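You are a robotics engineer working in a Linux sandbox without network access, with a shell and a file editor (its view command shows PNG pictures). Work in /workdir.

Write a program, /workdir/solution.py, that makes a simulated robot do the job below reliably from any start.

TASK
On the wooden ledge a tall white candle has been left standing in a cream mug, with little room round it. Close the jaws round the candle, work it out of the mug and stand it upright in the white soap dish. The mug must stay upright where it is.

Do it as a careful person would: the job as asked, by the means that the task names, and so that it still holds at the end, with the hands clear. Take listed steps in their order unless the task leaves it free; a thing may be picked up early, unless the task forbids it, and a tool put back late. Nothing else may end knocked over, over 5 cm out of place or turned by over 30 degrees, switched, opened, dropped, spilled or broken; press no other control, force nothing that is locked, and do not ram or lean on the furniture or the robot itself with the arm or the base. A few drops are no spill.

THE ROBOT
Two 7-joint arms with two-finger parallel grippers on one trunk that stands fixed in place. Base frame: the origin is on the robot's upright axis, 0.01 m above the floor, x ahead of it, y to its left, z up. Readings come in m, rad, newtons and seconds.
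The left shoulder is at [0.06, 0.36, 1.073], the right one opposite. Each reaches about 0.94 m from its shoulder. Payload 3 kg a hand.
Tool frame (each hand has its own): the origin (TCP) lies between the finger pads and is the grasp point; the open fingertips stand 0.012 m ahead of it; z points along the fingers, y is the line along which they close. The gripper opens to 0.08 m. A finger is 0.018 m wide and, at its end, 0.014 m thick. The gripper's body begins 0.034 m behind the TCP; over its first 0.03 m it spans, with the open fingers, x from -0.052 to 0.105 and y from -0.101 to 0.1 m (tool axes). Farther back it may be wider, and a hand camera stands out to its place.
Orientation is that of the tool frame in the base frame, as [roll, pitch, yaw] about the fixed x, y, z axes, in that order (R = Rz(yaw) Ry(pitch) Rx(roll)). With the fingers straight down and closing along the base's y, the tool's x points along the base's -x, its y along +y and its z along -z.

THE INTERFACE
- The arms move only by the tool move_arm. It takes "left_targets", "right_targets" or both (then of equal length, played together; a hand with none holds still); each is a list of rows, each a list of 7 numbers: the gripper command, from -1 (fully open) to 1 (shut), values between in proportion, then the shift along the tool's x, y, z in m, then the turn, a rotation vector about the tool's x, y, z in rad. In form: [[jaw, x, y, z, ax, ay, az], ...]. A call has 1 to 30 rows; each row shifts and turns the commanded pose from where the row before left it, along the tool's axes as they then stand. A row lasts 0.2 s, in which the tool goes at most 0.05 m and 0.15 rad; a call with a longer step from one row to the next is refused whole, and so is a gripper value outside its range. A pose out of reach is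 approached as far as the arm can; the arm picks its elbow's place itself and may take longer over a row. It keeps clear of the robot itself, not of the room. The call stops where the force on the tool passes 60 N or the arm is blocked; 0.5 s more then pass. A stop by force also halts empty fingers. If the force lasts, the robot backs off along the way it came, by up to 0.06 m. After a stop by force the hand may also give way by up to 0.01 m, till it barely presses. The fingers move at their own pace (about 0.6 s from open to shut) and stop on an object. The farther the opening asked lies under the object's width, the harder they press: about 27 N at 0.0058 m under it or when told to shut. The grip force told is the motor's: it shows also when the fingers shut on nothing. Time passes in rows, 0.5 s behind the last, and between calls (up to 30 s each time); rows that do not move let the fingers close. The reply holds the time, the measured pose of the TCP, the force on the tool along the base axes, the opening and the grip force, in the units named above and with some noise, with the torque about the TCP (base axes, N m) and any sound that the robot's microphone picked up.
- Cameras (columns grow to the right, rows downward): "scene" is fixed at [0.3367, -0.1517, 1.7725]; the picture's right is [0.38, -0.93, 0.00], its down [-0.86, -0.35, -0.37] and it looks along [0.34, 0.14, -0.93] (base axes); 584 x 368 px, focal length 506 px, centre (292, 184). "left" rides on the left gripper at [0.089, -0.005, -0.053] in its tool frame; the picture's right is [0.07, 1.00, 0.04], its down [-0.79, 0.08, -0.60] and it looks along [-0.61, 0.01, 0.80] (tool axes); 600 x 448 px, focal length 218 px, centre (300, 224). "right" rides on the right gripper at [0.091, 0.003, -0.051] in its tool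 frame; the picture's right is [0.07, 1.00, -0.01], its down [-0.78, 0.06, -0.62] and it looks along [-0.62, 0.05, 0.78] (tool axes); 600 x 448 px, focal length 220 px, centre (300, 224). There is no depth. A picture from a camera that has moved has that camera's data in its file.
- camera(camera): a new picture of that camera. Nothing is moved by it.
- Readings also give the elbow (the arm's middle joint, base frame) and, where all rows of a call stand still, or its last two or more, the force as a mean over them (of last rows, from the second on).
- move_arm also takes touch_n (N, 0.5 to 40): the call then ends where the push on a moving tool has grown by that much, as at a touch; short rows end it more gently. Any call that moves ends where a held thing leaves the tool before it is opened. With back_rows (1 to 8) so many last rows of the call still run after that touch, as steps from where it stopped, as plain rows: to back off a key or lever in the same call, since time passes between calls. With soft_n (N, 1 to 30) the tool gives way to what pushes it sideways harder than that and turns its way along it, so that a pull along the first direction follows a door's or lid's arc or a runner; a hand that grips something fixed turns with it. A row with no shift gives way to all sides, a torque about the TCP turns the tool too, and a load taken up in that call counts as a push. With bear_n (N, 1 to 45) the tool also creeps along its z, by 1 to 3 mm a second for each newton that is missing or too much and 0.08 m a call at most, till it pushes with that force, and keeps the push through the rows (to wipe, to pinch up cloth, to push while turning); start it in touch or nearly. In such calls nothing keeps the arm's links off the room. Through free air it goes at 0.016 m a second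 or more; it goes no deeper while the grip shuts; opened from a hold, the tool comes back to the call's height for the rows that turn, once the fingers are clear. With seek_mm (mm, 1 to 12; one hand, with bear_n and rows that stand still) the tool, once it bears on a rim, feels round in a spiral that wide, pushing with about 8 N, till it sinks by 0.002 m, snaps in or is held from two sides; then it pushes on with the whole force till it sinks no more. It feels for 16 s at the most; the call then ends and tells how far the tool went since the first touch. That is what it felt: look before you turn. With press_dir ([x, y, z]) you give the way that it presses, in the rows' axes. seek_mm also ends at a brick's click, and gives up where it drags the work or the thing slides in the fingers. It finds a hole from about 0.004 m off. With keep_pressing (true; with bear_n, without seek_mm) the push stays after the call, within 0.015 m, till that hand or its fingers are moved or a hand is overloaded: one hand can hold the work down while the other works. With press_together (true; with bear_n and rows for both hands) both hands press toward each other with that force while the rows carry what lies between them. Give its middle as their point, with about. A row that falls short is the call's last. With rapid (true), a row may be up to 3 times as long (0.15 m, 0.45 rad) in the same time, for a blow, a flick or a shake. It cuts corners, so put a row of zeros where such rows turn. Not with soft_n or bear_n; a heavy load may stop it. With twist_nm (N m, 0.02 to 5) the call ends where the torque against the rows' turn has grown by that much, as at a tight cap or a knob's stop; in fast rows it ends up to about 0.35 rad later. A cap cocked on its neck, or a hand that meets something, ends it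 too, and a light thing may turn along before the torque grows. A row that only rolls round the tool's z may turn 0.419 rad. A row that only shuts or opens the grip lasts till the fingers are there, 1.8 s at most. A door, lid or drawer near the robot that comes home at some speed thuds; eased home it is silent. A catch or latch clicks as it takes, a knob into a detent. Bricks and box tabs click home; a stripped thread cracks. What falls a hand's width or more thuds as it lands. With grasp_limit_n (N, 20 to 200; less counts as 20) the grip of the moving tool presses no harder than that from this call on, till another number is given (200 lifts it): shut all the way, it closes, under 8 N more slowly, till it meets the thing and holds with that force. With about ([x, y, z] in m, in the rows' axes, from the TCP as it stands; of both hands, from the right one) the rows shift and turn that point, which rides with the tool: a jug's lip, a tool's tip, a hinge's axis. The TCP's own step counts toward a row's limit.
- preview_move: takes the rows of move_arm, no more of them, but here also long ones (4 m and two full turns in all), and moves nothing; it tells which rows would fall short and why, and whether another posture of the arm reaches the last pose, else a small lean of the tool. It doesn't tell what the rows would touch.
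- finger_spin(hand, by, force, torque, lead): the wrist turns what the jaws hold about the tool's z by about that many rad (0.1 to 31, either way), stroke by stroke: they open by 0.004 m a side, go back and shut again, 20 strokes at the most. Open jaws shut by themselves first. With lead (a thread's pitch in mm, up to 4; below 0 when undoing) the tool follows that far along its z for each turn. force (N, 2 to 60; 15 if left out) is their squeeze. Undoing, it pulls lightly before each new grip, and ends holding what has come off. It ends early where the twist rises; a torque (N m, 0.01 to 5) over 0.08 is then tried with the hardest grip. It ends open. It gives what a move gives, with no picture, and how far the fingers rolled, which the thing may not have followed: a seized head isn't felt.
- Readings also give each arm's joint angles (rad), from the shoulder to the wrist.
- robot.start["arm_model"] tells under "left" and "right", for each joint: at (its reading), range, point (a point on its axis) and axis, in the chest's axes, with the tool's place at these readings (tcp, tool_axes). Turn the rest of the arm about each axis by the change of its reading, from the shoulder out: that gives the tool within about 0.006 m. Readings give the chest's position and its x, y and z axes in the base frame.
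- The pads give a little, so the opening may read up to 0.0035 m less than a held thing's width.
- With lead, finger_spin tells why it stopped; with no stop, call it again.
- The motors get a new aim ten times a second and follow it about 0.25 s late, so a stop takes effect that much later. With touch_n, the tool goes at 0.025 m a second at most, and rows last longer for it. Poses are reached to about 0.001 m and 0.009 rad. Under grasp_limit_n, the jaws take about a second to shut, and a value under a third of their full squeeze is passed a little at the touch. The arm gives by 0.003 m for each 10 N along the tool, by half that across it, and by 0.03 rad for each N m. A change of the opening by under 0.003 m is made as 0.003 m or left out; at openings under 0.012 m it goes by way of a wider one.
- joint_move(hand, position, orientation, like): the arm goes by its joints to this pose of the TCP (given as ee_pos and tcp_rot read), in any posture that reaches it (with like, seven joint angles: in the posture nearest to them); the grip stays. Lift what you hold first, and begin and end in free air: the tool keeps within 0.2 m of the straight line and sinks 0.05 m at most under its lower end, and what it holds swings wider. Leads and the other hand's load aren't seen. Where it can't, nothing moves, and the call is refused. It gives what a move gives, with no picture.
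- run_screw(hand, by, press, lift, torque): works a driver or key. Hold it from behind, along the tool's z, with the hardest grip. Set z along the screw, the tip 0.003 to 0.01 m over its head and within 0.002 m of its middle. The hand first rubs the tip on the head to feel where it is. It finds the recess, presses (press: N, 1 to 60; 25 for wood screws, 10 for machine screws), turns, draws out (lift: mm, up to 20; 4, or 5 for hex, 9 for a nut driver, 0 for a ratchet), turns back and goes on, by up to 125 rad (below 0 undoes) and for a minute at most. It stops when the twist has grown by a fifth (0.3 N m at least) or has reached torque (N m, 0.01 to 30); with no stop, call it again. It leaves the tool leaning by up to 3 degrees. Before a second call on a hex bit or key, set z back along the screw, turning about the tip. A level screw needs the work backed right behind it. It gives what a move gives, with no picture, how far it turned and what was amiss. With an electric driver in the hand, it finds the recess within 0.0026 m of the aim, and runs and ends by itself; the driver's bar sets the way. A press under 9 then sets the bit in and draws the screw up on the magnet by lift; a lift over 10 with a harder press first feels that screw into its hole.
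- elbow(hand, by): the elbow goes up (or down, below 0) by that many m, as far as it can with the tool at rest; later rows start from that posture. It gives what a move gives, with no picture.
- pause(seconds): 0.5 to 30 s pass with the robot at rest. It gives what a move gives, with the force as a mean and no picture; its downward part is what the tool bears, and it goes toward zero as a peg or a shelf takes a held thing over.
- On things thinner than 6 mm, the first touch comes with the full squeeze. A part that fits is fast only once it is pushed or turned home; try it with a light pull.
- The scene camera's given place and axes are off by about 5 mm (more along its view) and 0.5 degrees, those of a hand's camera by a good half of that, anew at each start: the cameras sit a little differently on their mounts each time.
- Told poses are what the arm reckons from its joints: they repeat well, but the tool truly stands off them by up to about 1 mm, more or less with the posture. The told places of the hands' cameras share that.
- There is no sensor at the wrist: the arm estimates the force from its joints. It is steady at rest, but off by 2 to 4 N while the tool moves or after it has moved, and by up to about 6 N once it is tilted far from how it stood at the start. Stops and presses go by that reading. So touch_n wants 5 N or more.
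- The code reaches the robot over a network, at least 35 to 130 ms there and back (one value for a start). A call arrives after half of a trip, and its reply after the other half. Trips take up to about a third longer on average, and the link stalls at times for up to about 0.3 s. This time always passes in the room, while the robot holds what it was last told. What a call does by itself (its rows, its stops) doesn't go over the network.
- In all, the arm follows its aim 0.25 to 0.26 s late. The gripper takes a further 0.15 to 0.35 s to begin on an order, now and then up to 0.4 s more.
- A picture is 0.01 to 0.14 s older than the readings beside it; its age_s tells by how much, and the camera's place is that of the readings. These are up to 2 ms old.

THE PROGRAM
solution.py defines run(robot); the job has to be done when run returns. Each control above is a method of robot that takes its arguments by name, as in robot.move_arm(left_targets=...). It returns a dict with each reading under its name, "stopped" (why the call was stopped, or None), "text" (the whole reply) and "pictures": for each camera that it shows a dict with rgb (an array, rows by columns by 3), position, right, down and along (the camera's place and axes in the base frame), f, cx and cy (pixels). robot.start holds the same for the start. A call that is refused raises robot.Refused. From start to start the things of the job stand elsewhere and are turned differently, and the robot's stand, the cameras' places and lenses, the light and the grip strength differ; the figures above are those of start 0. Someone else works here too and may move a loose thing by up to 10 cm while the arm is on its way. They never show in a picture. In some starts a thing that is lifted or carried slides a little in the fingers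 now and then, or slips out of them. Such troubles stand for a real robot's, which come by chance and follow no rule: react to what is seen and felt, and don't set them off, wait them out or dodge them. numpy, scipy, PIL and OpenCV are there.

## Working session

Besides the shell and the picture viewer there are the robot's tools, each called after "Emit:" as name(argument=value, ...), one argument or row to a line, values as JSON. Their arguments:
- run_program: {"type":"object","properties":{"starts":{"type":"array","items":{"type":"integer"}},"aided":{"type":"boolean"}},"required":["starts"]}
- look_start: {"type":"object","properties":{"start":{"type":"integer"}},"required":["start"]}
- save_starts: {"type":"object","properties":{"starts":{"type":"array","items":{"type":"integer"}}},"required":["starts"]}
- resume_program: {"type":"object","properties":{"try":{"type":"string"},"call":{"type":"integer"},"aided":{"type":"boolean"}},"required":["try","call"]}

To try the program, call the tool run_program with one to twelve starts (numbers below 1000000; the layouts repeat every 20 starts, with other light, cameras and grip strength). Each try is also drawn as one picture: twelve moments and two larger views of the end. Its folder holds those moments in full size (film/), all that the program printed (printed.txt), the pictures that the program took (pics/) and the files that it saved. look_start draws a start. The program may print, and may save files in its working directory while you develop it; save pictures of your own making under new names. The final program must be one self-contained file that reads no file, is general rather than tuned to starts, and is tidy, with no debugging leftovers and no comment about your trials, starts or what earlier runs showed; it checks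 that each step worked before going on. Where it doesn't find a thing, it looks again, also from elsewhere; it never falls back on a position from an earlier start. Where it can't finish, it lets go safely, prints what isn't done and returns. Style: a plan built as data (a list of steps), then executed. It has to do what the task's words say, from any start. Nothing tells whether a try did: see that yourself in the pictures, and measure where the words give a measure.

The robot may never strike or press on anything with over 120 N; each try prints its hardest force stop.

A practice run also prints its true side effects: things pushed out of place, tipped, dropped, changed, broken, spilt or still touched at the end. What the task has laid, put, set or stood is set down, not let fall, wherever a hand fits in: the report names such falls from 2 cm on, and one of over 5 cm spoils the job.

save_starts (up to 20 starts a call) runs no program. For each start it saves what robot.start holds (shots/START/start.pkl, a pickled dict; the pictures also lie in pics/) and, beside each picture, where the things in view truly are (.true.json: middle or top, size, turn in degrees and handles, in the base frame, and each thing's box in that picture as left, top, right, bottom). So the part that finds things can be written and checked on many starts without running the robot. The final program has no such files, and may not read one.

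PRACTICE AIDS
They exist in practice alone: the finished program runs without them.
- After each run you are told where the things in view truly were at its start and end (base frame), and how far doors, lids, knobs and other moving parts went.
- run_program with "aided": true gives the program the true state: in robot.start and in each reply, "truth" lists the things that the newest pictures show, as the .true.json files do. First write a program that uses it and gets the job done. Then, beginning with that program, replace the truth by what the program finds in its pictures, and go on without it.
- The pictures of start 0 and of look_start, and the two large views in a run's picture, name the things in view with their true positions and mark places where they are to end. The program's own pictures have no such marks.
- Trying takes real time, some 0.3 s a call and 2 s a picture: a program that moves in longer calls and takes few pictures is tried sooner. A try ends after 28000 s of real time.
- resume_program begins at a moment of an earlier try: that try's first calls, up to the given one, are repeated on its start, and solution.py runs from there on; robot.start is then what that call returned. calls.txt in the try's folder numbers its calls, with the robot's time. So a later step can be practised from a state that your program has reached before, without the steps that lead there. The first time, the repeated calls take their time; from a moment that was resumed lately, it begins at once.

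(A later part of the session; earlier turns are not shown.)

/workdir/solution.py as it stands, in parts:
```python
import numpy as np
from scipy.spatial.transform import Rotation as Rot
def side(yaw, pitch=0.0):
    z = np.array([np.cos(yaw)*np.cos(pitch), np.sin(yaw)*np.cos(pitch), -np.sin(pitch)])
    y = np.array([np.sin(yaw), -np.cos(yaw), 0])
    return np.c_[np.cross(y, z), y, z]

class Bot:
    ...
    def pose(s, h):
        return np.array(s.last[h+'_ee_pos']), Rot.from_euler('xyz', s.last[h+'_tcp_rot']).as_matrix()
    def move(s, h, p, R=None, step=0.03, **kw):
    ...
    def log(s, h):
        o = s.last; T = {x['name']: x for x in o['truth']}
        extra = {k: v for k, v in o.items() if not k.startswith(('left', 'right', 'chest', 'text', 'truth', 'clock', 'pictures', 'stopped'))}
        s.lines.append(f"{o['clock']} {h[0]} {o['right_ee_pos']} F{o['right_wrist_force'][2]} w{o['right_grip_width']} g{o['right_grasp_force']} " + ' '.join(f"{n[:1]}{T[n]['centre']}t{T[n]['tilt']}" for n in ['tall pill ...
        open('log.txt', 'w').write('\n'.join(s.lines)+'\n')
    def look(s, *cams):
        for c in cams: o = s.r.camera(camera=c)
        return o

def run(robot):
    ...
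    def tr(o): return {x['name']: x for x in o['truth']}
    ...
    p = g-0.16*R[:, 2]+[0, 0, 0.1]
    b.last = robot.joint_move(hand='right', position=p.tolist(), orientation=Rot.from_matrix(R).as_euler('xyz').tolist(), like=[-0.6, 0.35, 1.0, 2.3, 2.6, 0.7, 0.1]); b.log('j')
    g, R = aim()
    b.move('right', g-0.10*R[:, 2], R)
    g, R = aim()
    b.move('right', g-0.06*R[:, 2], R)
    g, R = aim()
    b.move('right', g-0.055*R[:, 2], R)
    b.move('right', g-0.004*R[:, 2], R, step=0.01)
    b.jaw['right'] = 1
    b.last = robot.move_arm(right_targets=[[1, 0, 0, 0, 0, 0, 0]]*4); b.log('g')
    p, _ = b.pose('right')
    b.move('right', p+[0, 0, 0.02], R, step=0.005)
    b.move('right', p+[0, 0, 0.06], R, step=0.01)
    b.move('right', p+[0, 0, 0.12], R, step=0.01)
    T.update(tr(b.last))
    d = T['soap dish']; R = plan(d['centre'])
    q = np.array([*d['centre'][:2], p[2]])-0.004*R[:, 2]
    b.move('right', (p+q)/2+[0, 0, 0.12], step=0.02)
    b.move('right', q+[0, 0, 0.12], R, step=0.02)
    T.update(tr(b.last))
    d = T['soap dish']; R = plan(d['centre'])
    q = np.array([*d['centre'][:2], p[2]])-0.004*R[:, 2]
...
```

```bash
cd /workdir; cut -c1-230 runs/004_start1/log.txt; python3 - <<'E'
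import re,glob
for f in sorted(glob.glob('runs/004*/log.txt')):
    out=[]
    for l in open(f):
        v=re.findall(r'\[([^\]]*)\]',l)
        a=[float(x) for x in v[0].split(',')];c=[float(x) for x in v[1].split(',')]
        if 'w0.08' not in l and 'w0.079' not in l: out.append(round((c[2]-a[2])*1000))
    print(f,out)
E
```

```text
1.6 l [0.5289, -0.2832, 1.2427] F0.1 w0.0801 g0.0 t[0.708, 0.073, 1.039]t0 m[0.709, 0.091, 0.983]t0 s[0.705, -0.298, 0.946]t0  
3.0 l [0.5287, -0.2833, 1.2429] F0.5 w0.0801 g0.2 t[0.708, 0.073, 1.039]t0 m[0.709, 0.091, 0.983]t0 s[0.705, -0.298, 0.946]t0  
7.0 j [0.6044, -0.0493, 1.2018] F3.5 w0.0801 g0.0 t[0.708, 0.073, 1.039]t0 m[0.709, 0.091, 0.983]t0 s[0.705, -0.298, 0.946]t0  
8.3 r [0.6432, -0.0021, 1.1022] F3.9 w0.0801 g0.0 t[0.708, 0.073, 1.039]t0 m[0.709, 0.091, 0.983]t0 s[0.705, -0.298, 0.946]t0  
9.3 r [0.6694, 0.0259, 1.102] F3.8 w0.0801 g0.0 t[0.708, 0.073, 1.039]t0 m[0.709, 0.091, 0.983]t0 s[0.705, -0.298, 0.946]t0  
10.1 r [0.6726, 0.0315, 1.1019] F5.1 w0.0801 g0.1 t[0.708, 0.073, 1.039]t0 m[0.709, 0.091, 0.983]t0 s[0.705, -0.298, 0.946]t0  
11.8 r [0.7054, 0.0699, 1.1014] F2.8 w0.0801 g0.0 t[0.708, 0.073, 1.039]t0 m[0.709, 0.091, 0.983]t0 s[0.705, -0.298, 0.946]t0  
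13.6 g [0.7055, 0.07, 1.1017] F2.5 w0.0603 g64.1 t[0.707, 0.073, 1.039]t0 m[0.709, 0.091, 0.983]t0 s[0.705, -0.298, 0.946]t0  
16.1 r [0.7053, 0.0699, 1.1227] F4.3 w0.0598 g63.6 t[0.707, 0.073, 1.039]t0 m[0.709, 0.091, 0.983]t0 s[0.705, -0.298, 0.946]t0  
17.5 r [0.7056, 0.07, 1.1612] F-3.7 w0.0598 g64.1 t[0.707, 0.073, 1.078]t0 m[0.709, 0.091, 0.983]t0 s[0.705, -0.298, 0.946]t0  
19.5 r [0.7052, 0.0704, 1.2208] F-1.7 w0.0598 g64.9 t[0.707, 0.073, 1.137]t0 m[0.709, 0.091, 0.983]t0 s[0.705, -0.298, 0.946]t0  
22.0 r [0.7035, -0.1141, 1.2226] F1.2 w0.0594 g60.7 t[0.706, -0.111, 1.139]t0 m[0.709, 0.091, 0.983]t0 s[0.705, -0.298, 0.946]t0  
24.6 r [0.7009, -0.2996, 1.2217] F-0.7 w0.0594 g60.8 t[0.704, -0.298, 1.138]t0 m[0.709, 0.091, 0.983]t0 s[0.705, -0.298, 0.946]t0  
26.1 r [0.702, -0.2999, 1.1514] F0.0 w0.0594 g60.4 t[0.705, -0.298, 1.068]t1 m[0.709, 0.091, 0.983]t0 s[0.705, -0.298, 0.946]t0  
29.2 r [0.7016, -0.2995, 1.1199] F2.1 w0.0594 g59.8 t[0.705, -0.298, 1.036]t0 m[0.709, 0.091, 0.983]t0 s[0.706, -0.297, 0.946]t0 stopped in row 13 (right hand): the force on the tool changed by as much as was asked; the commanded 
30.9 o [0.7015, -0.2994, 1.1199] F5.1 w0.0801 g0.2 t[0.704, -0.298, 1.036]t0 m[0.709, 0.091, 0.983]t0 s[0.706, -0.297, 0.946]t0  
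32.5 r [0.6087, -0.3358, 1.1194] F2.4 w0.0801 g0.1 t[0.704, -0.298, 1.036]t0 m[0.709, 0.091, 0.983]t0 s[0.706, -0.297, 0.946]t0  
runs/004_start1/log.txt [-63, -84, -83, -84, -84, -84, -83, -84]
runs/004_start2/log.txt [-59, -59, -59, -59, -59, -59, -60, -59]
runs/004_start3/log.txt [-61, -61, -61, -60, -61, -61, -61, -61]
runs/004_start5/log.txt [-54, -75, -74, -75, -81, -81, -81, -81]
runs/004_start6/log.txt [-67, -67, -67, -67, -66, -67, -67, -67]
runs/004_start7/log.txt [-54, -54, -54, -54, -54, -55, -55, -55]
runs/004_start8/log.txt [-57, -57, -57, -57, -57, -57, -58, -56]
runs/004_start9/log.txt [-66, -89, -89, -90, -89, -89, -89, -89]
```

```bash
cd /workdir && python3 - <<'E'
s=open('solution.py').read()
s=s.replace("""    b.move('right', p+[0, 0, 0.02], R, step=0.005)
    b.move('right', p+[0, 0, 0.06], R, step=0.01)
""","").replace("import numpy as np","import warnings; warnings.simplefilter('ignore')\nimport numpy as np")
s=s.replace("""step=0.01)
    T.update(tr(b.last))
    d =""","""step=0.01)
    if b.last['stopped']:
        print(b.last['stopped']); b.look('right'); b.last = robot.pause(seconds=1); b.log('p'); return
    T.update(tr(b.last))
    d =""")
open('solution.py','w').write(s)
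E
cat > dev/slides.py <<'E'
import re,glob,sys
for f in sorted(glob.glob(f'runs/{sys.argv[1]}*/log.txt')):
    out=[]
    for l in open(f):
        v=re.findall(r'\[([^\]]*)\]',l)
        a=[float(x) for x in v[0].split(',')];c=[float(x) for x in v[1].split(',')]
        if 'w0.08' not in l and 'w0.079' not in l: out.append((round((c[2]-a[2])*1000),re.findall(r'\]t(\d+)',l)[0]))
    print(f,out)
E
```

```text
(no output)
```

Emit:
run_program(
  starts=[1,5,9,10,11,12,13,14,15,17],
  aided=true,
)

```text
start 1: the program ran to its end; ended at 31 s after 15 calls; force stops 0; side effects: none; picture: runs/005_start1/film.png
truly, at the start (base frame, m): tall pillar candle middle [0.708, 0.073, 1.039], turned -3.0 degrees; soap dish middle [0.705, -0.298, 0.946], turned 26.0 degrees; mug middle [0.709, 0.091, 0.983], turned 87.0 degrees; toilet roll middle [0.658, 0.223, 1.174], turned -57.0 degrees; toilet roll middle [0.674, 0.244, 1.079], turned -7.0 degrees; air freshener can middle [0.778, 0.242, 1.07], turned 62.0 degrees; toilet roll middle [0.666, 0.255, 0.983], turned -47.0 degrees; beige face flannel middle [0.732, -0.505, 0.938], its own corners [[0.82, -0.599, 0.938], [0.826, -0.422, 0.938], [0.649, -0.414, 0.938], [0.642, -0.591, 0.938]], 100% lying open
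truly, at the end (base frame, m): tall pillar candle middle [0.705, -0.298, 1.036], turned -31.0 degrees; soap dish middle [0.706, -0.297, 0.946], turned 26.0 degrees; mug middle [0.709, 0.091, 0.983], turned 87.0 degrees; beige face flannel middle [0.732, -0.505, 0.938], its own corners [[0.82, -0.599, 0.938], [0.826, -0.422, 0.938], [0.649, -0.414, 0.938], [0.642, -0.591, 0.938]], 100% lying open; toilet roll middle [0.658, 0.223, 1.174], turned -57.0 degrees; toilet roll middle [0.674, 0.244, 1.079], turned -7.0 degrees; toilet roll middle [0.666, 0.255, 0.983], turned -47.0 degrees; air freshener can middle [0.778, 0.242, 1.07], turned 62.0 degrees

start 5: the program ran to its end; ended at 29 s after 15 calls; force stops 0; side effects: none; picture: runs/005_start5/film.png
truly, at the start (base frame, m): tall pillar candle middle [0.709, 0.094, 1.031], turned -8.0 degrees; soap dish middle [0.712, -0.065, 0.946], turned -75.0 degrees; mug middle [0.711, 0.111, 0.98], turned 82.0 degrees; toilet roll middle [0.614, 0.323, 1.17], turned -118.0 degrees; toilet roll middle [0.639, 0.319, 1.076], turned -68.0 degrees; air freshener can middle [0.758, 0.228, 1.078], turned 25.0 degrees; toilet roll middle [0.646, 0.331, 0.982], turned -108.0 degrees
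truly, at the end (base frame, m): tall pillar candle middle [0.713, -0.064, 1.028], turned -19.0 degrees; soap dish middle [0.713, -0.064, 0.946], turned -75.0 degrees; mug middle [0.711, 0.111, 0.98], turned 82.0 degrees; toilet roll middle [0.614, 0.323, 1.17], turned -118.0 degrees; toilet roll middle [0.639, 0.319, 1.076], turned -68.0 degrees; white hand towel middle [0.564, 0.577, 1.322], its own corners [[0.495, 0.568, 1.161], [0.515, 0.561, 0.992], [0.578, 0.67, 1.31], [0.568, 0.573, 1.7]], 10% lying open; air freshener can middle [0.758, 0.228, 1.078], turned 25.0 degrees; toilet roll middle [0.646, 0.331, 0.982], turned -108.0 degrees

start 9: the program ran to its end; ended at 30 s after 15 calls; force stops 0; side effects: none; picture: runs/005_start9/film.png
truly, at the start (base frame, m): tall pillar candle middle [0.652, -0.034, 1.04], turned -18.0 degrees; soap dish middle [0.665, -0.273, 0.943], turned -163.0 degrees; mug middle [0.658, -0.016, 0.982], turned 72.0 degrees; toilet roll middle [0.635, 0.207, 1.17], turned -65.0 degrees; toilet roll middle [0.654, 0.225, 1.075], turned -15.0 degrees; air freshener can middle [0.716, 0.115, 1.076], turned 90.0 degrees; toilet roll middle [0.649, 0.237, 0.979], turned -55.0 degrees; beige face flannel middle [0.669, -0.556, 0.935], its own corners [[0.756, -0.651, 0.935], [0.765, -0.474, 0.935], [0.587, -0.464, 0.935], [0.579, -0.641, 0.935]], 100% lying open
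truly, at the end (base frame, m): tall pillar candle middle [0.665, -0.274, 1.037], turned -41.0 degrees; soap dish middle [0.666, -0.273, 0.943], turned -163.0 degrees; mug middle [0.658, -0.016, 0.982], turned 72.0 degrees; toilet roll middle [0.635, 0.207, 1.17], turned -65.0 degrees; beige face flannel middle [0.669, -0.556, 0.935], its own corners [[0.756, -0.651, 0.935], [0.765, -0.474, 0.935], [0.587, -0.464, 0.935], [0.579, -0.641, 0.935]], 100% lying open; toilet roll middle [0.654, 0.225, 1.075], turned -15.0 degrees; toilet roll middle [0.649, 0.237, 0.979], turned -55.0 degrees; air freshener can middle [0.716, 0.115, 1.076], turned 90.0 degrees

start 10: the program ran to its end; ended at 30 s after 15 calls; force stops 0; side effects: none; picture: runs/005_start10/film.png
truly, at the start (base frame, m): tall pillar candle middle [0.682, -0.161, 1.039], turned 11.0 degrees; soap dish middle [0.666, -0.356, 0.948], turned 129.0 degrees; mug middle [0.678, -0.143, 0.985], turned 101.0 degrees; toilet roll middle [0.64, 0.078, 1.169], turned -117.0 degrees; toilet roll middle [0.665, 0.074, 1.076], turned -67.0 degrees; air freshener can middle [0.758, -0.015, 1.071], turned 57.0 degrees; toilet roll middle [0.671, 0.086, 0.983], turned -107.0 degrees; beige face flannel middle [0.61, -0.653, 0.94], its own corners [[0.683, -0.758, 0.94], [0.716, -0.584, 0.94], [0.541, -0.551, 0.94], [0.509, -0.724, 0.94]], 100% lying open; white hand towel middle [0.628, 0.446, 1.324], its own corners [[0.559, 0.448, 1.162], [0.577, 0.438, 0.993], [0.658, 0.535, 1.312], [0.632, 0.441, 1.702]], 10% lying open
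truly, at the end (base frame, m): tall pillar candle middle [0.666, -0.356, 1.036], turned -6.0 degrees; soap dish middle [0.666, -0.356, 0.948], turned 129.0 degrees; mug middle [0.678, -0.143, 0.985], turned 101.0 degrees; white hand towel middle [0.628, 0.446, 1.324], its own corners [[0.559, 0.448, 1.162], [0.577, 0.438, 0.993], [0.658, 0.535, 1.312], [0.632, 0.441, 1.702]], 10% lying open; beige face flannel middle [0.61, -0.653, 0.94], its own corners [[0.683, -0.758, 0.94], [0.716, -0.584, 0.94], [0.541, -0.551, 0.94], [0.509, -0.724, 0.94]], 100% lying open; toilet roll middle [0.64, 0.078, 1.169], turned -117.0 degrees; toilet roll middle [0.665, 0.074, 1.076], turned -67.0 degrees; air freshener can middle [0.758, -0.015, 1.071], turned 57.0 degrees; toilet roll middle [0.671, 0.086, 0.983], turned -107.0 degrees

start 11: the program ran to its end; ended at 33 s after 15 calls; force stops 0; side effects: none; picture: runs/005_start11/film.png
truly, at the start (base frame, m): tall pillar candle middle [0.72, 0.159, 1.03], turned 3.0 degrees; soap dish middle [0.712, -0.21, 0.935], turned -40.0 degrees; mug middle [0.719, 0.178, 0.973], turned 93.0 degrees; toilet roll middle [0.602, 0.378, 1.153], turned -116.0 degrees; toilet roll middle [0.627, 0.375, 1.061], turned -66.0 degrees; air freshener can middle [0.753, 0.325, 1.063], turned 67.0 degrees; toilet roll middle [0.633, 0.387, 0.969], turned -106.0 degrees; beige face flannel middle [0.776, -0.466, 0.926], its own corners [[0.872, -0.552, 0.926], [0.863, -0.376, 0.926], [0.686, -0.383, 0.926], [0.695, -0.56, 0.926]], 100% lying open
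truly, at the end (base frame, m): tall pillar candle middle [0.714, -0.209, 1.027], turned -22.0 degrees; soap dish middle [0.712, -0.209, 0.935], turned -39.0 degrees; mug middle [0.719, 0.178, 0.973], turned 93.0 degrees; toilet roll middle [0.602, 0.378, 1.153], turned -116.0 degrees; beige face flannel middle [0.776, -0.466, 0.926], its own corners [[0.872, -0.552, 0.926], [0.863, -0.376, 0.926], [0.686, -0.383, 0.926], [0.695, -0.56, 0.926]], 100% lying open; toilet roll middle [0.627, 0.375, 1.061], turned -66.0 degrees; toilet roll middle [0.633, 0.387, 0.969], turned -106.0 degrees; air freshener can middle [0.753, 0.325, 1.063], turned 67.0 degrees

start 12: the program ran to its end; ended at 30 s after 15 calls; force stops 0; side effects: none; picture: runs/005_start12/film.png
truly, at the start (base frame, m): tall pillar candle middle [0.674, -0.03, 1.028], turned 8.0 degrees; soap dish middle [0.693, -0.191, 0.935], turned 22.0 degrees; mug middle [0.671, -0.012, 0.972], turned 98.0 degrees; toilet roll middle [0.608, 0.125, 1.166], turned -99.0 degrees; toilet roll middle [0.634, 0.129, 1.069], turned -49.0 degrees; air freshener can middle [0.737, 0.143, 1.059], turned 95.0 degrees; toilet roll middle [0.636, 0.143, 0.972], turned -89.0 degrees; white hand towel middle [0.546, 0.551, 1.311], its own corners [[0.477, 0.544, 1.15], [0.497, 0.536, 0.98], [0.563, 0.644, 1.299], [0.55, 0.547, 1.689]], 10% lying open; beige face flannel middle [0.679, -0.54, 0.927], its own corners [[0.766, -0.634, 0.927], [0.775, -0.457, 0.927], [0.597, -0.448, 0.927], [0.589, -0.625, 0.927]], 100% lying open
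truly, at the end (base frame, m): tall pillar candle middle [0.694, -0.191, 1.025], turned -5.0 degrees; soap dish middle [0.693, -0.191, 0.935], turned 22.0 degrees; mug middle [0.671, -0.012, 0.972], turned 98.0 degrees; toilet roll middle [0.608, 0.125, 1.166], turned -99.0 degrees; white hand towel middle [0.546, 0.551, 1.311], its own corners [[0.477, 0.544, 1.15], [0.497, 0.536, 0.98], [0.563, 0.644, 1.299], [0.55, 0.547, 1.689]], 10% lying open; beige face flannel middle [0.679, -0.54, 0.927], its own corners [[0.766, -0.634, 0.927], [0.775, -0.457, 0.927], [0.597, -0.448, 0.927], [0.589, -0.625, 0.927]], 100% lying open; toilet roll middle [0.634, 0.129, 1.069], turned -49.0 degrees; toilet roll middle [0.636, 0.143, 0.972], turned -89.0 degrees; air freshener can middle [0.737, 0.143, 1.059], turned 95.0 degrees

start 13: the program ran to its end; ended at 30 s after 15 calls; force stops 0; side effects: none; picture: runs/005_start13/film.png
truly, at the start (base frame, m): tall pillar candle middle [0.708, -0.13, 1.031], turned -13.0 degrees; soap dish middle [0.709, -0.382, 0.936], turned -174.0 degrees; mug middle [0.712, -0.112, 0.974], turned 77.0 degrees; toilet roll middle [0.699, 0.107, 1.162], turned -21.0 degrees; toilet roll middle [0.7, 0.133, 1.067], turned 29.0 degrees; air freshener can middle [0.781, 0.002, 1.066], turned 91.0 degrees; toilet roll middle [0.687, 0.138, 0.972], turned -11.0 degrees; beige face flannel middle [0.681, -0.623, 0.928], its own corners [[0.76, -0.724, 0.928], [0.782, -0.549, 0.928], [0.606, -0.525, 0.928], [0.584, -0.7, 0.928]], 100% lying open; white hand towel middle [0.636, 0.475, 1.312], its own corners [[0.567, 0.473, 1.15], [0.585, 0.464, 0.981], [0.659, 0.566, 1.299], [0.639, 0.471, 1.69]], 10% lying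 open
truly, at the end (base frame, m): tall pillar candle middle [0.709, -0.381, 1.028], turned -32.0 degrees; soap dish middle [0.709, -0.381, 0.936], turned -174.0 degrees; mug middle [0.712, -0.112, 0.974], turned 77.0 degrees; beige face flannel middle [0.681, -0.623, 0.928], its own corners [[0.76, -0.724, 0.928], [0.782, -0.549, 0.928], [0.606, -0.525, 0.928], [0.584, -0.7, 0.928]], 100% lying open; white hand towel middle [0.636, 0.475, 1.312], its own corners [[0.567, 0.473, 1.15], [0.585, 0.464, 0.981], [0.659, 0.566, 1.299], [0.639, 0.471, 1.69]], 10% lying open; toilet roll middle [0.699, 0.107, 1.162], turned -21.0 degrees; toilet roll middle [0.7, 0.133, 1.067], turned 29.0 degrees; air freshener can middle [0.781, 0.002, 1.066], turned 91.0 degrees

start 14: the program ran to its end; ended at 30 s after 15 calls; force stops 0; side effects: none; picture: runs/005_start14/film.png
truly, at the start (base frame, m): tall pillar candle middle [0.705, 0.015, 1.027], turned 8.0 degrees; soap dish middle [0.694, -0.134, 0.94], turned -22.0 degrees; mug middle [0.702, 0.032, 0.975], turned 98.0 degrees; toilet roll middle [0.624, 0.214, 1.171], turned -73.0 degrees; toilet roll middle [0.645, 0.23, 1.075], turned -23.0 degrees; air freshener can middle [0.732, 0.153, 1.066], turned 50.0 degrees; white hand towel middle [0.567, 0.526, 1.317], its own corners [[0.499, 0.518, 1.155], [0.518, 0.511, 0.986], [0.584, 0.619, 1.304], [0.571, 0.522, 1.694]], 10% lying open; toilet roll middle [0.641, 0.243, 0.978], turned -63.0 degrees; beige face flannel middle [0.702, -0.565, 0.932], its own corners [[0.789, -0.659, 0.933], [0.797, -0.482, 0.933], [0.619, -0.473, 0.933], [0.611, -0.65, 0.933]], 100% lying open
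truly, at the end (base frame, m): tall pillar candle middle [0.694, -0.133, 1.024], turned -2.0 degrees; soap dish middle [0.695, -0.133, 0.94], turned -22.0 degrees; mug middle [0.702, 0.032, 0.975], turned 98.0 degrees; toilet roll middle [0.624, 0.214, 1.171], turned -73.0 degrees; white hand towel middle [0.567, 0.526, 1.317], its own corners [[0.499, 0.518, 1.155], [0.518, 0.511, 0.986], [0.584, 0.619, 1.304], [0.571, 0.522, 1.694]], 10% lying open; toilet roll middle [0.645, 0.23, 1.075], turned -23.0 degrees; air freshener can middle [0.732, 0.153, 1.066], turned 50.0 degrees; toilet roll middle [0.641, 0.243, 0.978], turned -63.0 degrees; beige face flannel middle [0.702, -0.565, 0.932], its own corners [[0.789, -0.659, 0.933], [0.797, -0.482, 0.933], [0.619, -0.473, 0.933], [0.611, -0.65, 0.933]], 100% lying open

start 15: the program ran to its end; ended at 29 s after 15 calls; force stops 0; side effects: none; picture: runs/005_start15/film.png
truly, at the start (base frame, m): tall pillar candle middle [0.665, 0.015, 1.023], turned 5.0 degrees; soap dish middle [0.639, -0.121, 0.935], turned 124.0 degrees; mug middle [0.664, 0.032, 0.971], turned 95.0 degrees; toilet roll middle [0.611, 0.237, 1.15], turned -79.0 degrees; toilet roll middle [0.633, 0.249, 1.06], turned -29.0 degrees; air freshener can middle [0.707, 0.143, 1.064], turned 45.0 degrees; toilet roll middle [0.63, 0.262, 0.97], turned -69.0 degrees; beige face flannel middle [0.717, -0.464, 0.928], its own corners [[0.81, -0.553, 0.928], [0.807, -0.376, 0.928], [0.629, -0.378, 0.928], [0.633, -0.555, 0.928]], 100% lying open
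truly, at the end (base frame, m): tall pillar candle middle [0.639, -0.121, 1.02], turned -5.0 degrees; soap dish middle [0.64, -0.121, 0.935], turned 124.0 degrees; mug middle [0.664, 0.032, 0.971], turned 95.0 degrees; toilet roll middle [0.611, 0.237, 1.15], turned -79.0 degrees; toilet roll middle [0.633, 0.249, 1.06], turned -29.0 degrees; beige face flannel middle [0.717, -0.464, 0.928], its own corners [[0.81, -0.553, 0.928], [0.807, -0.376, 0.928], [0.629, -0.378, 0.928], [0.633, -0.555, 0.928]], 100% lying open; air freshener can middle [0.707, 0.143, 1.064], turned 45.0 degrees; toilet roll middle [0.63, 0.262, 0.97], turned -69.0 degrees

start 17: the program ran to its end; ended at 31 s after 15 calls; force stops 0; side effects: none; picture: runs/005_start17/film.png
truly, at the start (base frame, m): tall pillar candle middle [0.662, 0.02, 1.031], turned 14.0 degrees; soap dish middle [0.673, -0.297, 0.941], turned -171.0 degrees; mug middle [0.657, 0.037, 0.977], turned 104.0 degrees; toilet roll middle [0.602, 0.244, 1.16], turned -104.0 degrees; air freshener can middle [0.692, 0.161, 1.07], turned 56.0 degrees; toilet roll middle [0.628, 0.246, 1.068], turned -54.0 degrees; toilet roll middle [0.631, 0.259, 0.976], turned -94.0 degrees; beige face flannel middle [0.704, -0.482, 0.933], its own corners [[0.797, -0.571, 0.933], [0.794, -0.394, 0.933], [0.616, -0.397, 0.933], [0.62, -0.573, 0.933]], 100% lying open
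truly, at the end (base frame, m): tall pillar candle middle [0.672, -0.297, 1.028], turned -13.0 degrees; soap dish middle [0.673, -0.297, 0.941], turned -171.0 degrees; mug middle [0.657, 0.037, 0.977], turned 104.0 degrees; toilet roll middle [0.602, 0.244, 1.16], turned -104.0 degrees; beige face flannel middle [0.704, -0.482, 0.933], its own corners [[0.797, -0.571, 0.933], [0.794, -0.394, 0.933], [0.616, -0.397, 0.933], [0.62, -0.573, 0.933]], 100% lying open; toilet roll middle [0.628, 0.246, 1.068], turned -54.0 degrees; air freshener can middle [0.692, 0.161, 1.07], turned 56.0 degrees; toilet roll middle [0.631, 0.259, 0.976], turned -94.0 degrees
```

```bash
cd /workdir && python3 dev/slides.py 005; for s in 1 5 9; do tail -n 3 runs/005_start$s/log.txt | cut -c1-330; done
```

```text
runs/005_start1/log.txt [(-63, '0'), (-62, '0'), (-63, '0'), (-63, '0'), (-62, '0'), (-63, '0')]
runs/005_start10/log.txt [(-60, '0'), (-60, '0'), (-59, '0'), (-60, '0'), (-60, '0'), (-60, '0')]
runs/005_start11/log.txt [(-64, '0'), (-64, '0'), (-64, '0'), (-64, '0'), (-63, '0'), (-64, '0')]
runs/005_start12/log.txt [(-62, '0'), (-62, '0'), (-62, '0'), (-61, '0'), (-61, '0'), (-62, '0')]
runs/005_start13/log.txt [(-64, '0'), (-64, '1'), (-64, '1'), (-64, '0'), (-65, '0'), (-65, '0')]
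runs/005_start14/log.txt [(-55, '0'), (-55, '0'), (-56, '0'), (-55, '0'), (-55, '0'), (-55, '0')]
runs/005_start15/log.txt [(-57, '0'), (-57, '1'), (-56, '1'), (-56, '0'), (-57, '0'), (-57, '0')]
runs/005_start17/log.txt [(-59, '0'), (-59, '0'), (-59, '0'), (-70, '0'), (-70, '0'), (-70, '0')]
runs/005_start5/log.txt [(-53, '0'), (-53, '0'), (-53, '0'), (-53, '0'), (-54, '0'), (-54, '0')]
runs/005_start9/log.txt [(-66, '0'), (-67, '0'), (-68, '0'), (-75, '0'), (-75, '0'), (-75, '0')]
28.1 r [0.7024, -0.2988, 1.0991] F2.3 w0.0603 g63.7 t[0.705, -0.297, 1.036]t0 m[0.709, 0.091, 0.983]t0 s[0.706, -0.297, 0.946]t0 stopped in row 21 (right hand): the force on the tool changed by as much as was asked; the commanded pose now lies on the row's line, as far along as the tool got 
29.9 o [0.7023, -0.2988, 1.0991] F4.6 w0.0801 g0.0 t[0.705, -0.298, 1.036]t0 m[0.709, 0.091, 0.983]t0 s[0.706, -0.297, 0.946]t0  
31.4 r [0.6091, -0.3355, 1.0994] F4.5 w0.0801 g0.3 t[0.705, -0.298, 1.036]t0 m[0.709, 0.091, 0.983]t0 s[0.706, -0.297, 0.946]t0  
25.6 r [0.7093, -0.0667, 1.0816] F-0.5 w0.0552 g44.9 t[0.713, -0.064, 1.028]t0 m[0.711, 0.111, 0.98]t0 s[0.713, -0.064, 0.946]t0 stopped in row 21 (right hand): the force on the tool changed by as much as was asked; the commanded pose now lies on the row's line, as far along as the tool got 
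27.4 o [0.7092, -0.0668, 1.0817] F0.0 w0.0801 g0.2 t[0.713, -0.064, 1.028]t0 m[0.711, 0.111, 0.98]t0 s[0.713, -0.064, 0.946]t0  
28.9 r [0.6332, -0.132, 1.0813] F0.2 w0.0801 g0.0 t[0.713, -0.064, 1.028]t0 m[0.711, 0.111, 0.98]t0 s[0.713, -0.064, 0.946]t0  
26.4 r [0.6625, -0.2751, 1.1118] F-8.5 w0.063 g48.3 t[0.665, -0.274, 1.037]t0 m[0.658, -0.016, 0.982]t0 s[0.666, -0.273, 0.943]t0 stopped in row 18 (right hand): the force on the tool changed by as much as was asked; the commanded pose now lies on the row's line, as far along as the tool got 
28.2 o [0.6624, -0.2751, 1.1118] F-1.9 w0.08 g0.1 t[0.665, -0.274, 1.037]t0 m[0.658, -0.016, 0.982]t0 s[0.666, -0.273, 0.943]t0  
30.0 r [0.5708, -0.3162, 1.1116] F-1.2 w0.08 g0.1 t[0.665, -0.274, 1.037]t0 m[0.658, -0.016, 0.982]t0 s[0.666, -0.273, 0.943]t0  
```

```bash
cd /workdir && python3 - <<'E'
s=open('solution.py').read()
s=s[:s.index('def run')]+'''
def down(yaw, lean):
    return Rot.from_euler('z', yaw).as_matrix()@Rot.from_euler('y', -lean).as_matrix()@np.diag([-1., 1, -1])
def run(robot):
    import pickle
    b = Bot(robot); rec = []
    def tr(o): return {x['name']: x for x in o['truth']}
    T = tr(robot.start)
    def shot(tag, *cams):
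        for c in cams:
            o = robot.camera(camera=c); T.update(tr(o))
            rec.append(dict(tag=tag, cam=c, reply=o, last={k: v for k, v in b.last.items() if k != 'pictures'}, T=dict(T)))
    def plan(c):
        az = np.arctan2(c[1]+.36, c[0]-.06)
        return side(az+np.radians(16))
    def aim():
        T.update(tr(b.last))
        c = T['tall pillar candle']
        return np.array([*c['centre'][:2], c['foot_top_z'][1]-0.04]), plan(c['centre'])
    b.move('left', np.array([0.40, 0.13, 1.29]), down(-0.3, 0.35))
    b.move('right', np.array([0.44, -0.28, 1.29]), down(0.2, 0.35))
    shot('survey', 'scene', 'left', 'right')
    d = T['soap dish']; R = plan(d['centre'])
    p = np.array(d['centre'])-0.17*R[:, 2]+[0, 0, 0.24]
    R2 = R@Rot.from_euler('y', -0.35).as_matrix()
    b.last = robot.joint_move(hand='right', position=p.tolist(), orientation=Rot.from_matrix(R2).as_euler('xyz').tolist(), like=[-0.2, 0.0, 0.4, 2.4, 2.5, 0.8, 0.2]); b.log('j')
    shot('dish0', 'right')
    b.move('right', np.array(d['centre'])-0.10*R[:, 2]+[0, 0, 0.13], R)
    shot('dish1', 'right')
    b.move('right', np.array(d['centre'])-0.16*R[:, 2]+[0, 0, 0.2], R)
    g, R = aim()
    b.move('right', g-0.14*R[:, 2]+[0, 0, 0.07], R)
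    shot('c0', 'right')
    g, R = aim()
    b.move('right', g-0.065*R[:, 2], R)
    shot('c1', 'right')
    b.move('right', g-0.004*R[:, 2], R, step=0.01)
    shot('c2', 'right')
    b.jaw['right'] = 1
    b.last = robot.move_arm(right_targets=[[1, 0, 0, 0, 0, 0, 0]]*2); b.log('g')
    p, _ = b.pose('right')
    b.move('right', p+[0, 0, 0.12], R, step=0.005, touch_n=15)
    shot('lift', 'right', 'left')
    if b.last['stopped']:
        print(b.last['stopped']); b.last = robot.pause(seconds=1); b.log('p'); pickle.dump(rec, open('rec.pkl', 'wb')); return
    d = T['soap dish']; R = plan(d['centre'])
    pl = np.array([0.41, min(d['centre'][1]+0.35, 0.17), 1.17])
    q = np.array([*d['centre'][:2], p[2]])-0.004*R[:, 2]
    b.move('right', q+[0, 0, 0.12], R, step=0.02)
    b.move('left', pl, down(np.arctan2(d['centre'][1]-pl[1], d['centre'][0]-pl[0]), 0.45))
    b.move('right', q+[0, 0, 0.04], R, step=0.02)
    shot('hover', 'right', 'left')
    yaw = np.radians(d['yaw']); off = [0.003, 0.005, 0.007, -0.004][int(d['yaw']) % 4]
    q = q+off*np.array([-np.sin(yaw), np.cos(yaw), 0]); print('off', off)
    b.move('right', q+[0, 0, 0.04], R, step=0.02)
    b.move('right', q+[0, 0, -0.015], R, step=0.003, touch_n=8)
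    b.jaw['right'] = -1
    b.last = robot.move_arm(right_targets=[[-1, 0, 0, 0, 0, 0, 0]]*2); b.log('o')
    b.move('right', b.pose('right')[0]-0.1*R[:, 2], R, step=0.02)
    shot('end', 'right')
    pickle.dump(rec, open('rec.pkl', 'wb'))
'''
open('solution.py','w').write(s)
E
cp solution.py dev/collect.py
```

```text
(no output)
```

Emit:
run_program(
  starts=[21,22,23,25,26,31,36,38,39,40],
  aided=true,
)

```text
start 21: the program ran to its end; ended at 39 s after 30 calls; force stops 0; side effects: candle tipped; candle on the floor; dish was pushed out of place; picture: runs/006_start21/film.png
truly, at the start (base frame, m): tall pillar candle middle [0.708, 0.073, 1.039], turned -3.0 degrees; soap dish middle [0.705, -0.298, 0.946], turned 26.0 degrees; mug middle [0.709, 0.091, 0.983], turned 87.0 degrees; toilet roll middle [0.658, 0.223, 1.174], turned -57.0 degrees; toilet roll middle [0.674, 0.244, 1.079], turned -7.0 degrees; air freshener can middle [0.778, 0.242, 1.07], turned 62.0 degrees; toilet roll middle [0.666, 0.255, 0.983], turned -47.0 degrees; beige face flannel middle [0.732, -0.505, 0.938], its own corners [[0.82, -0.599, 0.938], [0.826, -0.422, 0.938], [0.649, -0.414, 0.938], [0.642, -0.591, 0.938]], 100% lying open
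truly, at the end (base frame, m): tall pillar candle middle [0.67, -0.313, 0.988], turned -10.0 degrees; soap dish middle [0.703, -0.227, 0.946], turned 31.0 degrees; mug middle [0.709, 0.091, 0.983], turned 87.0 degrees; beige face flannel middle [0.732, -0.505, 0.938], its own corners [[0.82, -0.599, 0.938], [0.826, -0.422, 0.938], [0.649, -0.414, 0.938], [0.642, -0.591, 0.938]], 100% lying open; toilet roll middle [0.658, 0.223, 1.174], turned -57.0 degrees; toilet roll middle [0.674, 0.244, 1.079], turned -7.0 degrees; toilet roll middle [0.666, 0.255, 0.983], turned -47.0 degrees; air freshener can middle [0.778, 0.242, 1.07], turned 62.0 degrees
off 0.007

start 22: the program ran to its end; ended at 35 s after 30 calls; force stops 0; side effects: none; picture: runs/006_start22/film.png
truly, at the start (base frame, m): tall pillar candle middle [0.762, 0.065, 1.023], turned 9.0 degrees; soap dish middle [0.735, -0.162, 0.933], turned 79.0 degrees; mug middle [0.759, 0.083, 0.969], turned 99.0 degrees; toilet roll middle [0.669, 0.274, 1.161], turned -96.0 degrees; toilet roll middle [0.695, 0.28, 1.065], turned -46.0 degrees; air freshener can middle [0.802, 0.188, 1.061], turned 43.0 degrees; toilet roll middle [0.697, 0.293, 0.969], turned -86.0 degrees; beige face flannel middle [0.757, -0.513, 0.924], its own corners [[0.844, -0.607, 0.925], [0.852, -0.43, 0.925], [0.674, -0.421, 0.925], [0.667, -0.598, 0.925]], 100% lying open
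truly, at the end (base frame, m): tall pillar candle middle [0.736, -0.162, 1.021], turned -9.0 degrees; soap dish middle [0.735, -0.162, 0.933], turned 79.0 degrees; mug middle [0.759, 0.083, 0.969], turned 99.0 degrees; toilet roll middle [0.669, 0.274, 1.161], turned -96.0 degrees; toilet roll middle [0.695, 0.28, 1.065], turned -46.0 degrees; beige face flannel middle [0.757, -0.513, 0.924], its own corners [[0.844, -0.607, 0.925], [0.852, -0.43, 0.925], [0.674, -0.421, 0.925], [0.667, -0.598, 0.925]], 100% lying open; toilet roll middle [0.697, 0.293, 0.969], turned -86.0 degrees; air freshener can middle [0.802, 0.188, 1.061], turned 43.0 degrees
off -0.004

start 23: the program ran to its end; ended at 38 s after 30 calls; force stops 0; side effects: dish was pushed out of place; mug was pushed out of place; picture: runs/006_start23/film.png
truly, at the start (base frame, m): tall pillar candle middle [0.713, -0.113, 1.038], turned -23.0 degrees; soap dish middle [0.68, -0.412, 0.946], turned 72.0 degrees; mug middle [0.72, -0.097, 0.983], turned 67.0 degrees; toilet roll middle [0.702, 0.099, 1.175], turned -69.0 degrees; toilet roll middle [0.722, 0.116, 1.079], turned -19.0 degrees; air freshener can middle [0.777, 0.006, 1.07], turned 110.0 degrees; toilet roll middle [0.717, 0.129, 0.983], turned -59.0 degrees; beige face flannel middle [0.688, -0.59, 0.937], its own corners [[0.766, -0.692, 0.938], [0.789, -0.516, 0.938], [0.614, -0.492, 0.938], [0.59, -0.667, 0.938]], 100% lying open
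truly, at the end (base frame, m): tall pillar candle middle [0.676, -0.411, 1.038], turned -45.0 degrees; soap dish middle [0.661, -0.501, 0.946], turned 83.0 degrees; mug middle [0.689, -0.394, 0.983], turned 52.0 degrees; beige face flannel middle [0.685, -0.616, 0.94], its own corners [[0.767, -0.695, 0.938], [0.773, -0.532, 0.938], [0.609, -0.548, 0.937], [0.595, -0.686, 0.938]], 84% lying open; toilet roll middle [0.702, 0.099, 1.175], turned -69.0 degrees; toilet roll middle [0.722, 0.116, 1.079], turned -19.0 degrees; air freshener can middle [0.777, 0.006, 1.07], turned 110.0 degrees; toilet roll middle [0.717, 0.129, 0.983], turned -59.0 degrees
off 0.003

start 25: the program ran to its end; ended at 37 s after 30 calls; force stops 0; side effects: candle tipped; dish was pushed out of place; picture: runs/006_start25/film.png
truly, at the start (base frame, m): tall pillar candle middle [0.709, 0.094, 1.031], turned -8.0 degrees; soap dish middle [0.712, -0.065, 0.946], turned -75.0 degrees; mug middle [0.711, 0.111, 0.98], turned 82.0 degrees; toilet roll middle [0.614, 0.323, 1.17], turned -118.0 degrees; toilet roll middle [0.639, 0.319, 1.076], turned -68.0 degrees; toilet roll middle [0.646, 0.331, 0.982], turned -108.0 degrees; air freshener can middle [0.758, 0.228, 1.078], turned 25.0 degrees; white hand towel middle [0.564, 0.577, 1.322], its own corners [[0.495, 0.568, 1.161], [0.515, 0.561, 0.992], [0.578, 0.67, 1.31], [0.568, 0.573, 1.7]], 10% lying open
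truly, at the end (base frame, m): tall pillar candle middle [0.703, -0.051, 0.975], turned -100.0 degrees; soap dish middle [0.772, -0.036, 0.959], turned -86.0 degrees; mug middle [0.711, 0.11, 0.98], turned 82.0 degrees; toilet roll middle [0.614, 0.323, 1.17], turned -118.0 degrees; toilet roll middle [0.639, 0.319, 1.076], turned -68.0 degrees; toilet roll middle [0.646, 0.331, 0.982], turned -108.0 degrees; air freshener can middle [0.758, 0.228, 1.078], turned 25.0 degrees; beige face flannel middle [0.721, -0.51, 0.938], its own corners [[0.81, -0.603, 0.938], [0.814, -0.426, 0.938], [0.637, -0.42, 0.938], [0.633, -0.597, 0.938]], 100% lying open
off 0.005

start 26: the program ran to its end; ended at 43 s after 30 calls; force stops 0; side effects: none; picture: runs/006_start26/film.png
truly, at the start (base frame, m): tall pillar candle middle [0.722, -0.035, 1.029], turned 13.0 degrees; soap dish middle [0.663, -0.396, 0.932], turned -89.0 degrees; mug middle [0.717, -0.016, 0.971], turned 103.0 degrees; white hand towel middle [0.631, 0.508, 1.307], its own corners [[0.562, 0.507, 1.146], [0.58, 0.498, 0.977], [0.655, 0.599, 1.295], [0.634, 0.504, 1.685]], 10% lying open; toilet roll middle [0.697, 0.183, 1.147], turned -74.0 degrees
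truly, at the end (base frame, m): tall pillar candle middle [0.659, -0.397, 1.026], turned -17.0 degrees; soap dish middle [0.66, -0.396, 0.932], turned -90.0 degrees; mug middle [0.717, -0.016, 0.971], turned 103.0 degrees; beige face flannel middle [0.668, -0.59, 0.923], its own corners [[0.746, -0.692, 0.923], [0.77, -0.516, 0.923], [0.594, -0.491, 0.923], [0.57, -0.666, 0.923]], 100% lying open; toilet roll middle [0.697, 0.183, 1.147], turned -74.0 degrees; air freshener can middle [0.783, 0.069, 1.062], turned -2.0 degrees; toilet roll middle [0.717, 0.198, 1.056], turned -24.0 degrees; toilet roll middle [0.714, 0.21, 0.966], turned -64.0 degrees
off -0.004

start 31: the program ran to its end; ended at 43 s after 30 calls; force stops 0; side effects: none; picture: runs/006_start31/film.png
truly, at the start (base frame, m): tall pillar candle middle [0.72, 0.159, 1.03], turned 3.0 degrees; soap dish middle [0.712, -0.21, 0.935], turned -40.0 degrees; mug middle [0.719, 0.178, 0.973], turned 93.0 degrees; toilet roll middle [0.602, 0.378, 1.153], turned -116.0 degrees; toilet roll middle [0.627, 0.375, 1.061], turned -66.0 degrees; air freshener can middle [0.753, 0.325, 1.063], turned 67.0 degrees; toilet roll middle [0.633, 0.387, 0.969], turned -106.0 degrees
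truly, at the end (base frame, m): tall pillar candle middle [0.715, -0.208, 1.027], turned -21.0 degrees; soap dish middle [0.714, -0.207, 0.935], turned -39.0 degrees; mug middle [0.719, 0.178, 0.973], turned 93.0 degrees; beige face flannel middle [0.776, -0.466, 0.926], its own corners [[0.872, -0.552, 0.926], [0.863, -0.376, 0.926], [0.686, -0.383, 0.926], [0.695, -0.56, 0.926]], 100% lying open; toilet roll middle [0.602, 0.378, 1.153], turned -116.0 degrees; toilet roll middle [0.627, 0.375, 1.061], turned -66.0 degrees; toilet roll middle [0.633, 0.387, 0.969], turned -106.0 degrees; air freshener can middle [0.753, 0.325, 1.063], turned 67.0 degrees
off 0.003

start 36: the program ran to its end; ended at 36 s after 30 calls; force stops 0; side effects: none; picture: runs/006_start36/film.png
truly, at the start (base frame, m): tall pillar candle middle [0.752, -0.104, 1.022], turned -8.0 degrees; soap dish middle [0.731, -0.208, 0.935], turned -15.0 degrees; mug middle [0.754, -0.088, 0.97], turned 82.0 degrees; toilet roll middle [0.704, 0.051, 1.164], turned -81.0 degrees; toilet roll middle [0.727, 0.063, 1.068], turned -31.0 degrees; toilet roll middle [0.725, 0.077, 0.973], turned -71.0 degrees; air freshener can middle [0.825, 0.011, 1.066], turned 27.0 degrees; beige face flannel middle [0.719, -0.618, 0.928], its own corners [[0.798, -0.719, 0.928], [0.82, -0.544, 0.928], [0.644, -0.52, 0.928], [0.622, -0.696, 0.928]], 100% lying open; white hand towel middle [0.672, 0.479, 1.312], its own corners [[0.603, 0.478, 1.151], [0.622, 0.469, 0.981], [0.696, 0.571, 1.3], [0.676, 0.475, 1.69]], 10% lying open
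truly, at the end (base frame, m): tall pillar candle middle [0.729, -0.208, 1.02], turned -18.0 degrees; soap dish middle [0.731, -0.208, 0.935], turned -15.0 degrees; mug middle [0.754, -0.088, 0.97], turned 82.0 degrees; toilet roll middle [0.704, 0.051, 1.164], turned -81.0 degrees; air freshener can middle [0.825, 0.011, 1.066], turned 27.0 degrees; toilet roll middle [0.727, 0.063, 1.068], turned -31.0 degrees; toilet roll middle [0.725, 0.077, 0.973], turned -71.0 degrees; beige face flannel middle [0.719, -0.618, 0.928], its own corners [[0.798, -0.719, 0.928], [0.82, -0.544, 0.928], [0.644, -0.52, 0.928], [0.622, -0.696, 0.928]], 100% lying open
off 0.005

start 38: the program ran to its end; ended at 41 s after 30 calls; force stops 0; side effects: none; picture: runs/006_start38/film.png
truly, at the start (base frame, m): tall pillar candle middle [0.713, -0.057, 1.026], turned 17.0 degrees; soap dish middle [0.633, -0.319, 0.937], turned 101.0 degrees; mug middle [0.708, -0.04, 0.973], turned 107.0 degrees; toilet roll middle [0.708, 0.163, 1.152], turned -86.0 degrees; air freshener can middle [0.774, 0.073, 1.069], turned 59.0 degrees; toilet roll middle [0.731, 0.173, 1.062], turned -36.0 degrees; toilet roll middle [0.73, 0.186, 0.972], turned -76.0 degrees; beige face flannel middle [0.682, -0.573, 0.929], its own corners [[0.764, -0.672, 0.93], [0.782, -0.496, 0.93], [0.605, -0.477, 0.93], [0.588, -0.653, 0.93]], 100% lying open
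truly, at the end (base frame, m): tall pillar candle middle [0.629, -0.32, 1.023], turned -4.0 degrees; soap dish middle [0.63, -0.319, 0.937], turned 101.0 degrees; mug middle [0.708, -0.04, 0.973], turned 107.0 degrees; beige face flannel middle [0.682, -0.573, 0.929], its own corners [[0.764, -0.672, 0.93], [0.782, -0.496, 0.93], [0.605, -0.477, 0.93], [0.588, -0.653, 0.93]], 100% lying open; toilet roll middle [0.708, 0.163, 1.152], turned -86.0 degrees; toilet roll middle [0.731, 0.173, 1.062], turned -36.0 degrees; air freshener can middle [0.774, 0.073, 1.069], turned 59.0 degrees; toilet roll middle [0.73, 0.186, 0.972], turned -76.0 degrees
off 0.005

start 39: the program ran to its end; ended at 39 s after 30 calls; force stops 0; side effects: candle tipped; dish broken; picture: runs/006_start39/film.png
truly, at the start (base frame, m): tall pillar candle middle [0.702, 0.078, 1.03], turned 2.0 degrees; soap dish middle [0.665, -0.207, 0.932], turned 69.0 degrees; mug middle [0.701, 0.097, 0.972], turned 92.0 degrees; toilet roll middle [0.649, 0.284, 1.164], turned -84.0 degrees; toilet roll middle [0.674, 0.296, 1.066], turned -34.0 degrees; air freshener can middle [0.773, 0.247, 1.064], turned 63.0 degrees; toilet roll middle [0.672, 0.31, 0.969], turned -74.0 degrees; white hand towel middle [0.58, 0.518, 1.307], its own corners [[0.511, 0.509, 1.146], [0.531, 0.502, 0.977], [0.594, 0.611, 1.295], [0.584, 0.514, 1.685]], 10% lying open; beige face flannel middle [0.743, -0.568, 0.923], its own corners [[0.832, -0.661, 0.923], [0.835, -0.483, 0.923], [0.658, -0.479, 0.923], [0.655, -0.656, 0.923]], 100% lying open
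truly, at the end (base frame, m): tall pillar candle middle [0.714, -0.139, 0.952], turned -116.0 degrees; soap dish middle [172.506, 15.792, -60.006], turned -109.0 degrees; mug middle [0.701, 0.097, 0.972], turned 92.0 degrees; toilet roll middle [0.649, 0.284, 1.164], turned -84.0 degrees; toilet roll middle [0.674, 0.296, 1.066], turned -34.0 degrees; toilet roll middle [0.672, 0.31, 0.969], turned -74.0 degrees; air freshener can middle [0.773, 0.247, 1.064], turned 63.0 degrees; beige face flannel middle [0.743, -0.568, 0.923], its own corners [[0.832, -0.661, 0.923], [0.835, -0.483, 0.923], [0.658, -0.479, 0.923], [0.655, -0.656, 0.923]], 100% lying open; white hand towel middle [0.58, 0.518, 1.307], its own corners [[0.511, 0.509, 1.146], [0.531, 0.502, 0.977], [0.594, 0.611, 1.295], [0.584, 0.514, 1.685]], 10% lying open
off 0.005

start 40: the program ran to its end; ended at 35 s after 30 calls; force stops 0; side effects: candle tipped; picture: runs/006_start40/film.png
truly, at the start (base frame, m): tall pillar candle middle [0.664, -0.021, 1.018], turned -20.0 degrees; soap dish middle [0.658, -0.146, 0.931], turned 122.0 degrees; mug middle [0.67, -0.005, 0.966], turned 70.0 degrees; toilet roll middle [0.634, 0.207, 1.146], turned -67.0 degrees; toilet roll middle [0.653, 0.223, 1.056], turned -17.0 degrees; toilet roll middle [0.648, 0.235, 0.965], turned -57.0 degrees; air freshener can middle [0.738, 0.104, 1.063], turned 74.0 degrees; white hand towel middle [0.582, 0.455, 1.307], its own corners [[0.513, 0.453, 1.146], [0.532, 0.444, 0.977], [0.605, 0.546, 1.295], [0.585, 0.451, 1.685]], 10% lying open
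truly, at the end (base frame, m): tall pillar candle middle [0.673, -0.095, 0.962], turned -41.0 degrees; soap dish middle [0.618, -0.176, 0.931], turned 136.0 degrees; mug middle [0.667, -0.001, 0.966], turned 69.0 degrees; toilet roll middle [0.634, 0.207, 1.146], turned -67.0 degrees; toilet roll middle [0.653, 0.223, 1.056], turned -17.0 degrees; toilet roll middle [0.648, 0.235, 0.965], turned -57.0 degrees; air freshener can middle [0.738, 0.104, 1.063], turned 74.0 degrees
off 0.007
```

```bash
cd /workdir && python3 dev/slides.py 006
```

```text
runs/006_start21/log.txt [(-57, '0'), (-56, '0'), (-57, '0'), (-57, '0'), (-57, '0'), (-57, '0'), (-57, '0')]
runs/006_start22/log.txt [(-54, '0'), (-67, '0'), (-68, '1'), (-68, '1'), (-67, '0'), (-68, '0'), (-68, '0')]
runs/006_start23/log.txt [(-56, '0'), (-96, '0'), (-96, '0'), (-96, '0'), (-96, '0'), (-96, '0'), (-96, '0')]
runs/006_start25/log.txt [(-49, '0'), (-49, '0'), (-49, '0'), (-49, '0'), (-49, '0'), (-50, '0'), (-49, '0')]
runs/006_start26/log.txt [(-62, '0'), (-61, '0'), (-61, '0'), (-61, '0'), (-61, '0'), (-62, '0'), (-61, '0')]
runs/006_start31/log.txt [(-60, '0'), (-59, '0'), (-60, '0'), (-60, '0'), (-60, '0'), (-60, '0'), (-60, '0')]
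runs/006_start36/log.txt [(-51, '0'), (-51, '0'), (-51, '0'), (-50, '0'), (-51, '0'), (-51, '0'), (-50, '0')]
runs/006_start38/log.txt [(-53, '0'), (-53, '0'), (-52, '0'), (-52, '0'), (-52, '0'), (-52, '0'), (-52, '0')]
runs/006_start39/log.txt [(-63, '0'), (-63, '0'), (-63, '0'), (-63, '0'), (-63, '0'), (-62, '0'), (-63, '0')]
runs/006_start40/log.txt [(-51, '0'), (-51, '0'), (-51, '0'), (-51, '0'), (-51, '0'), (-51, '0'), (-51, '0')]
```

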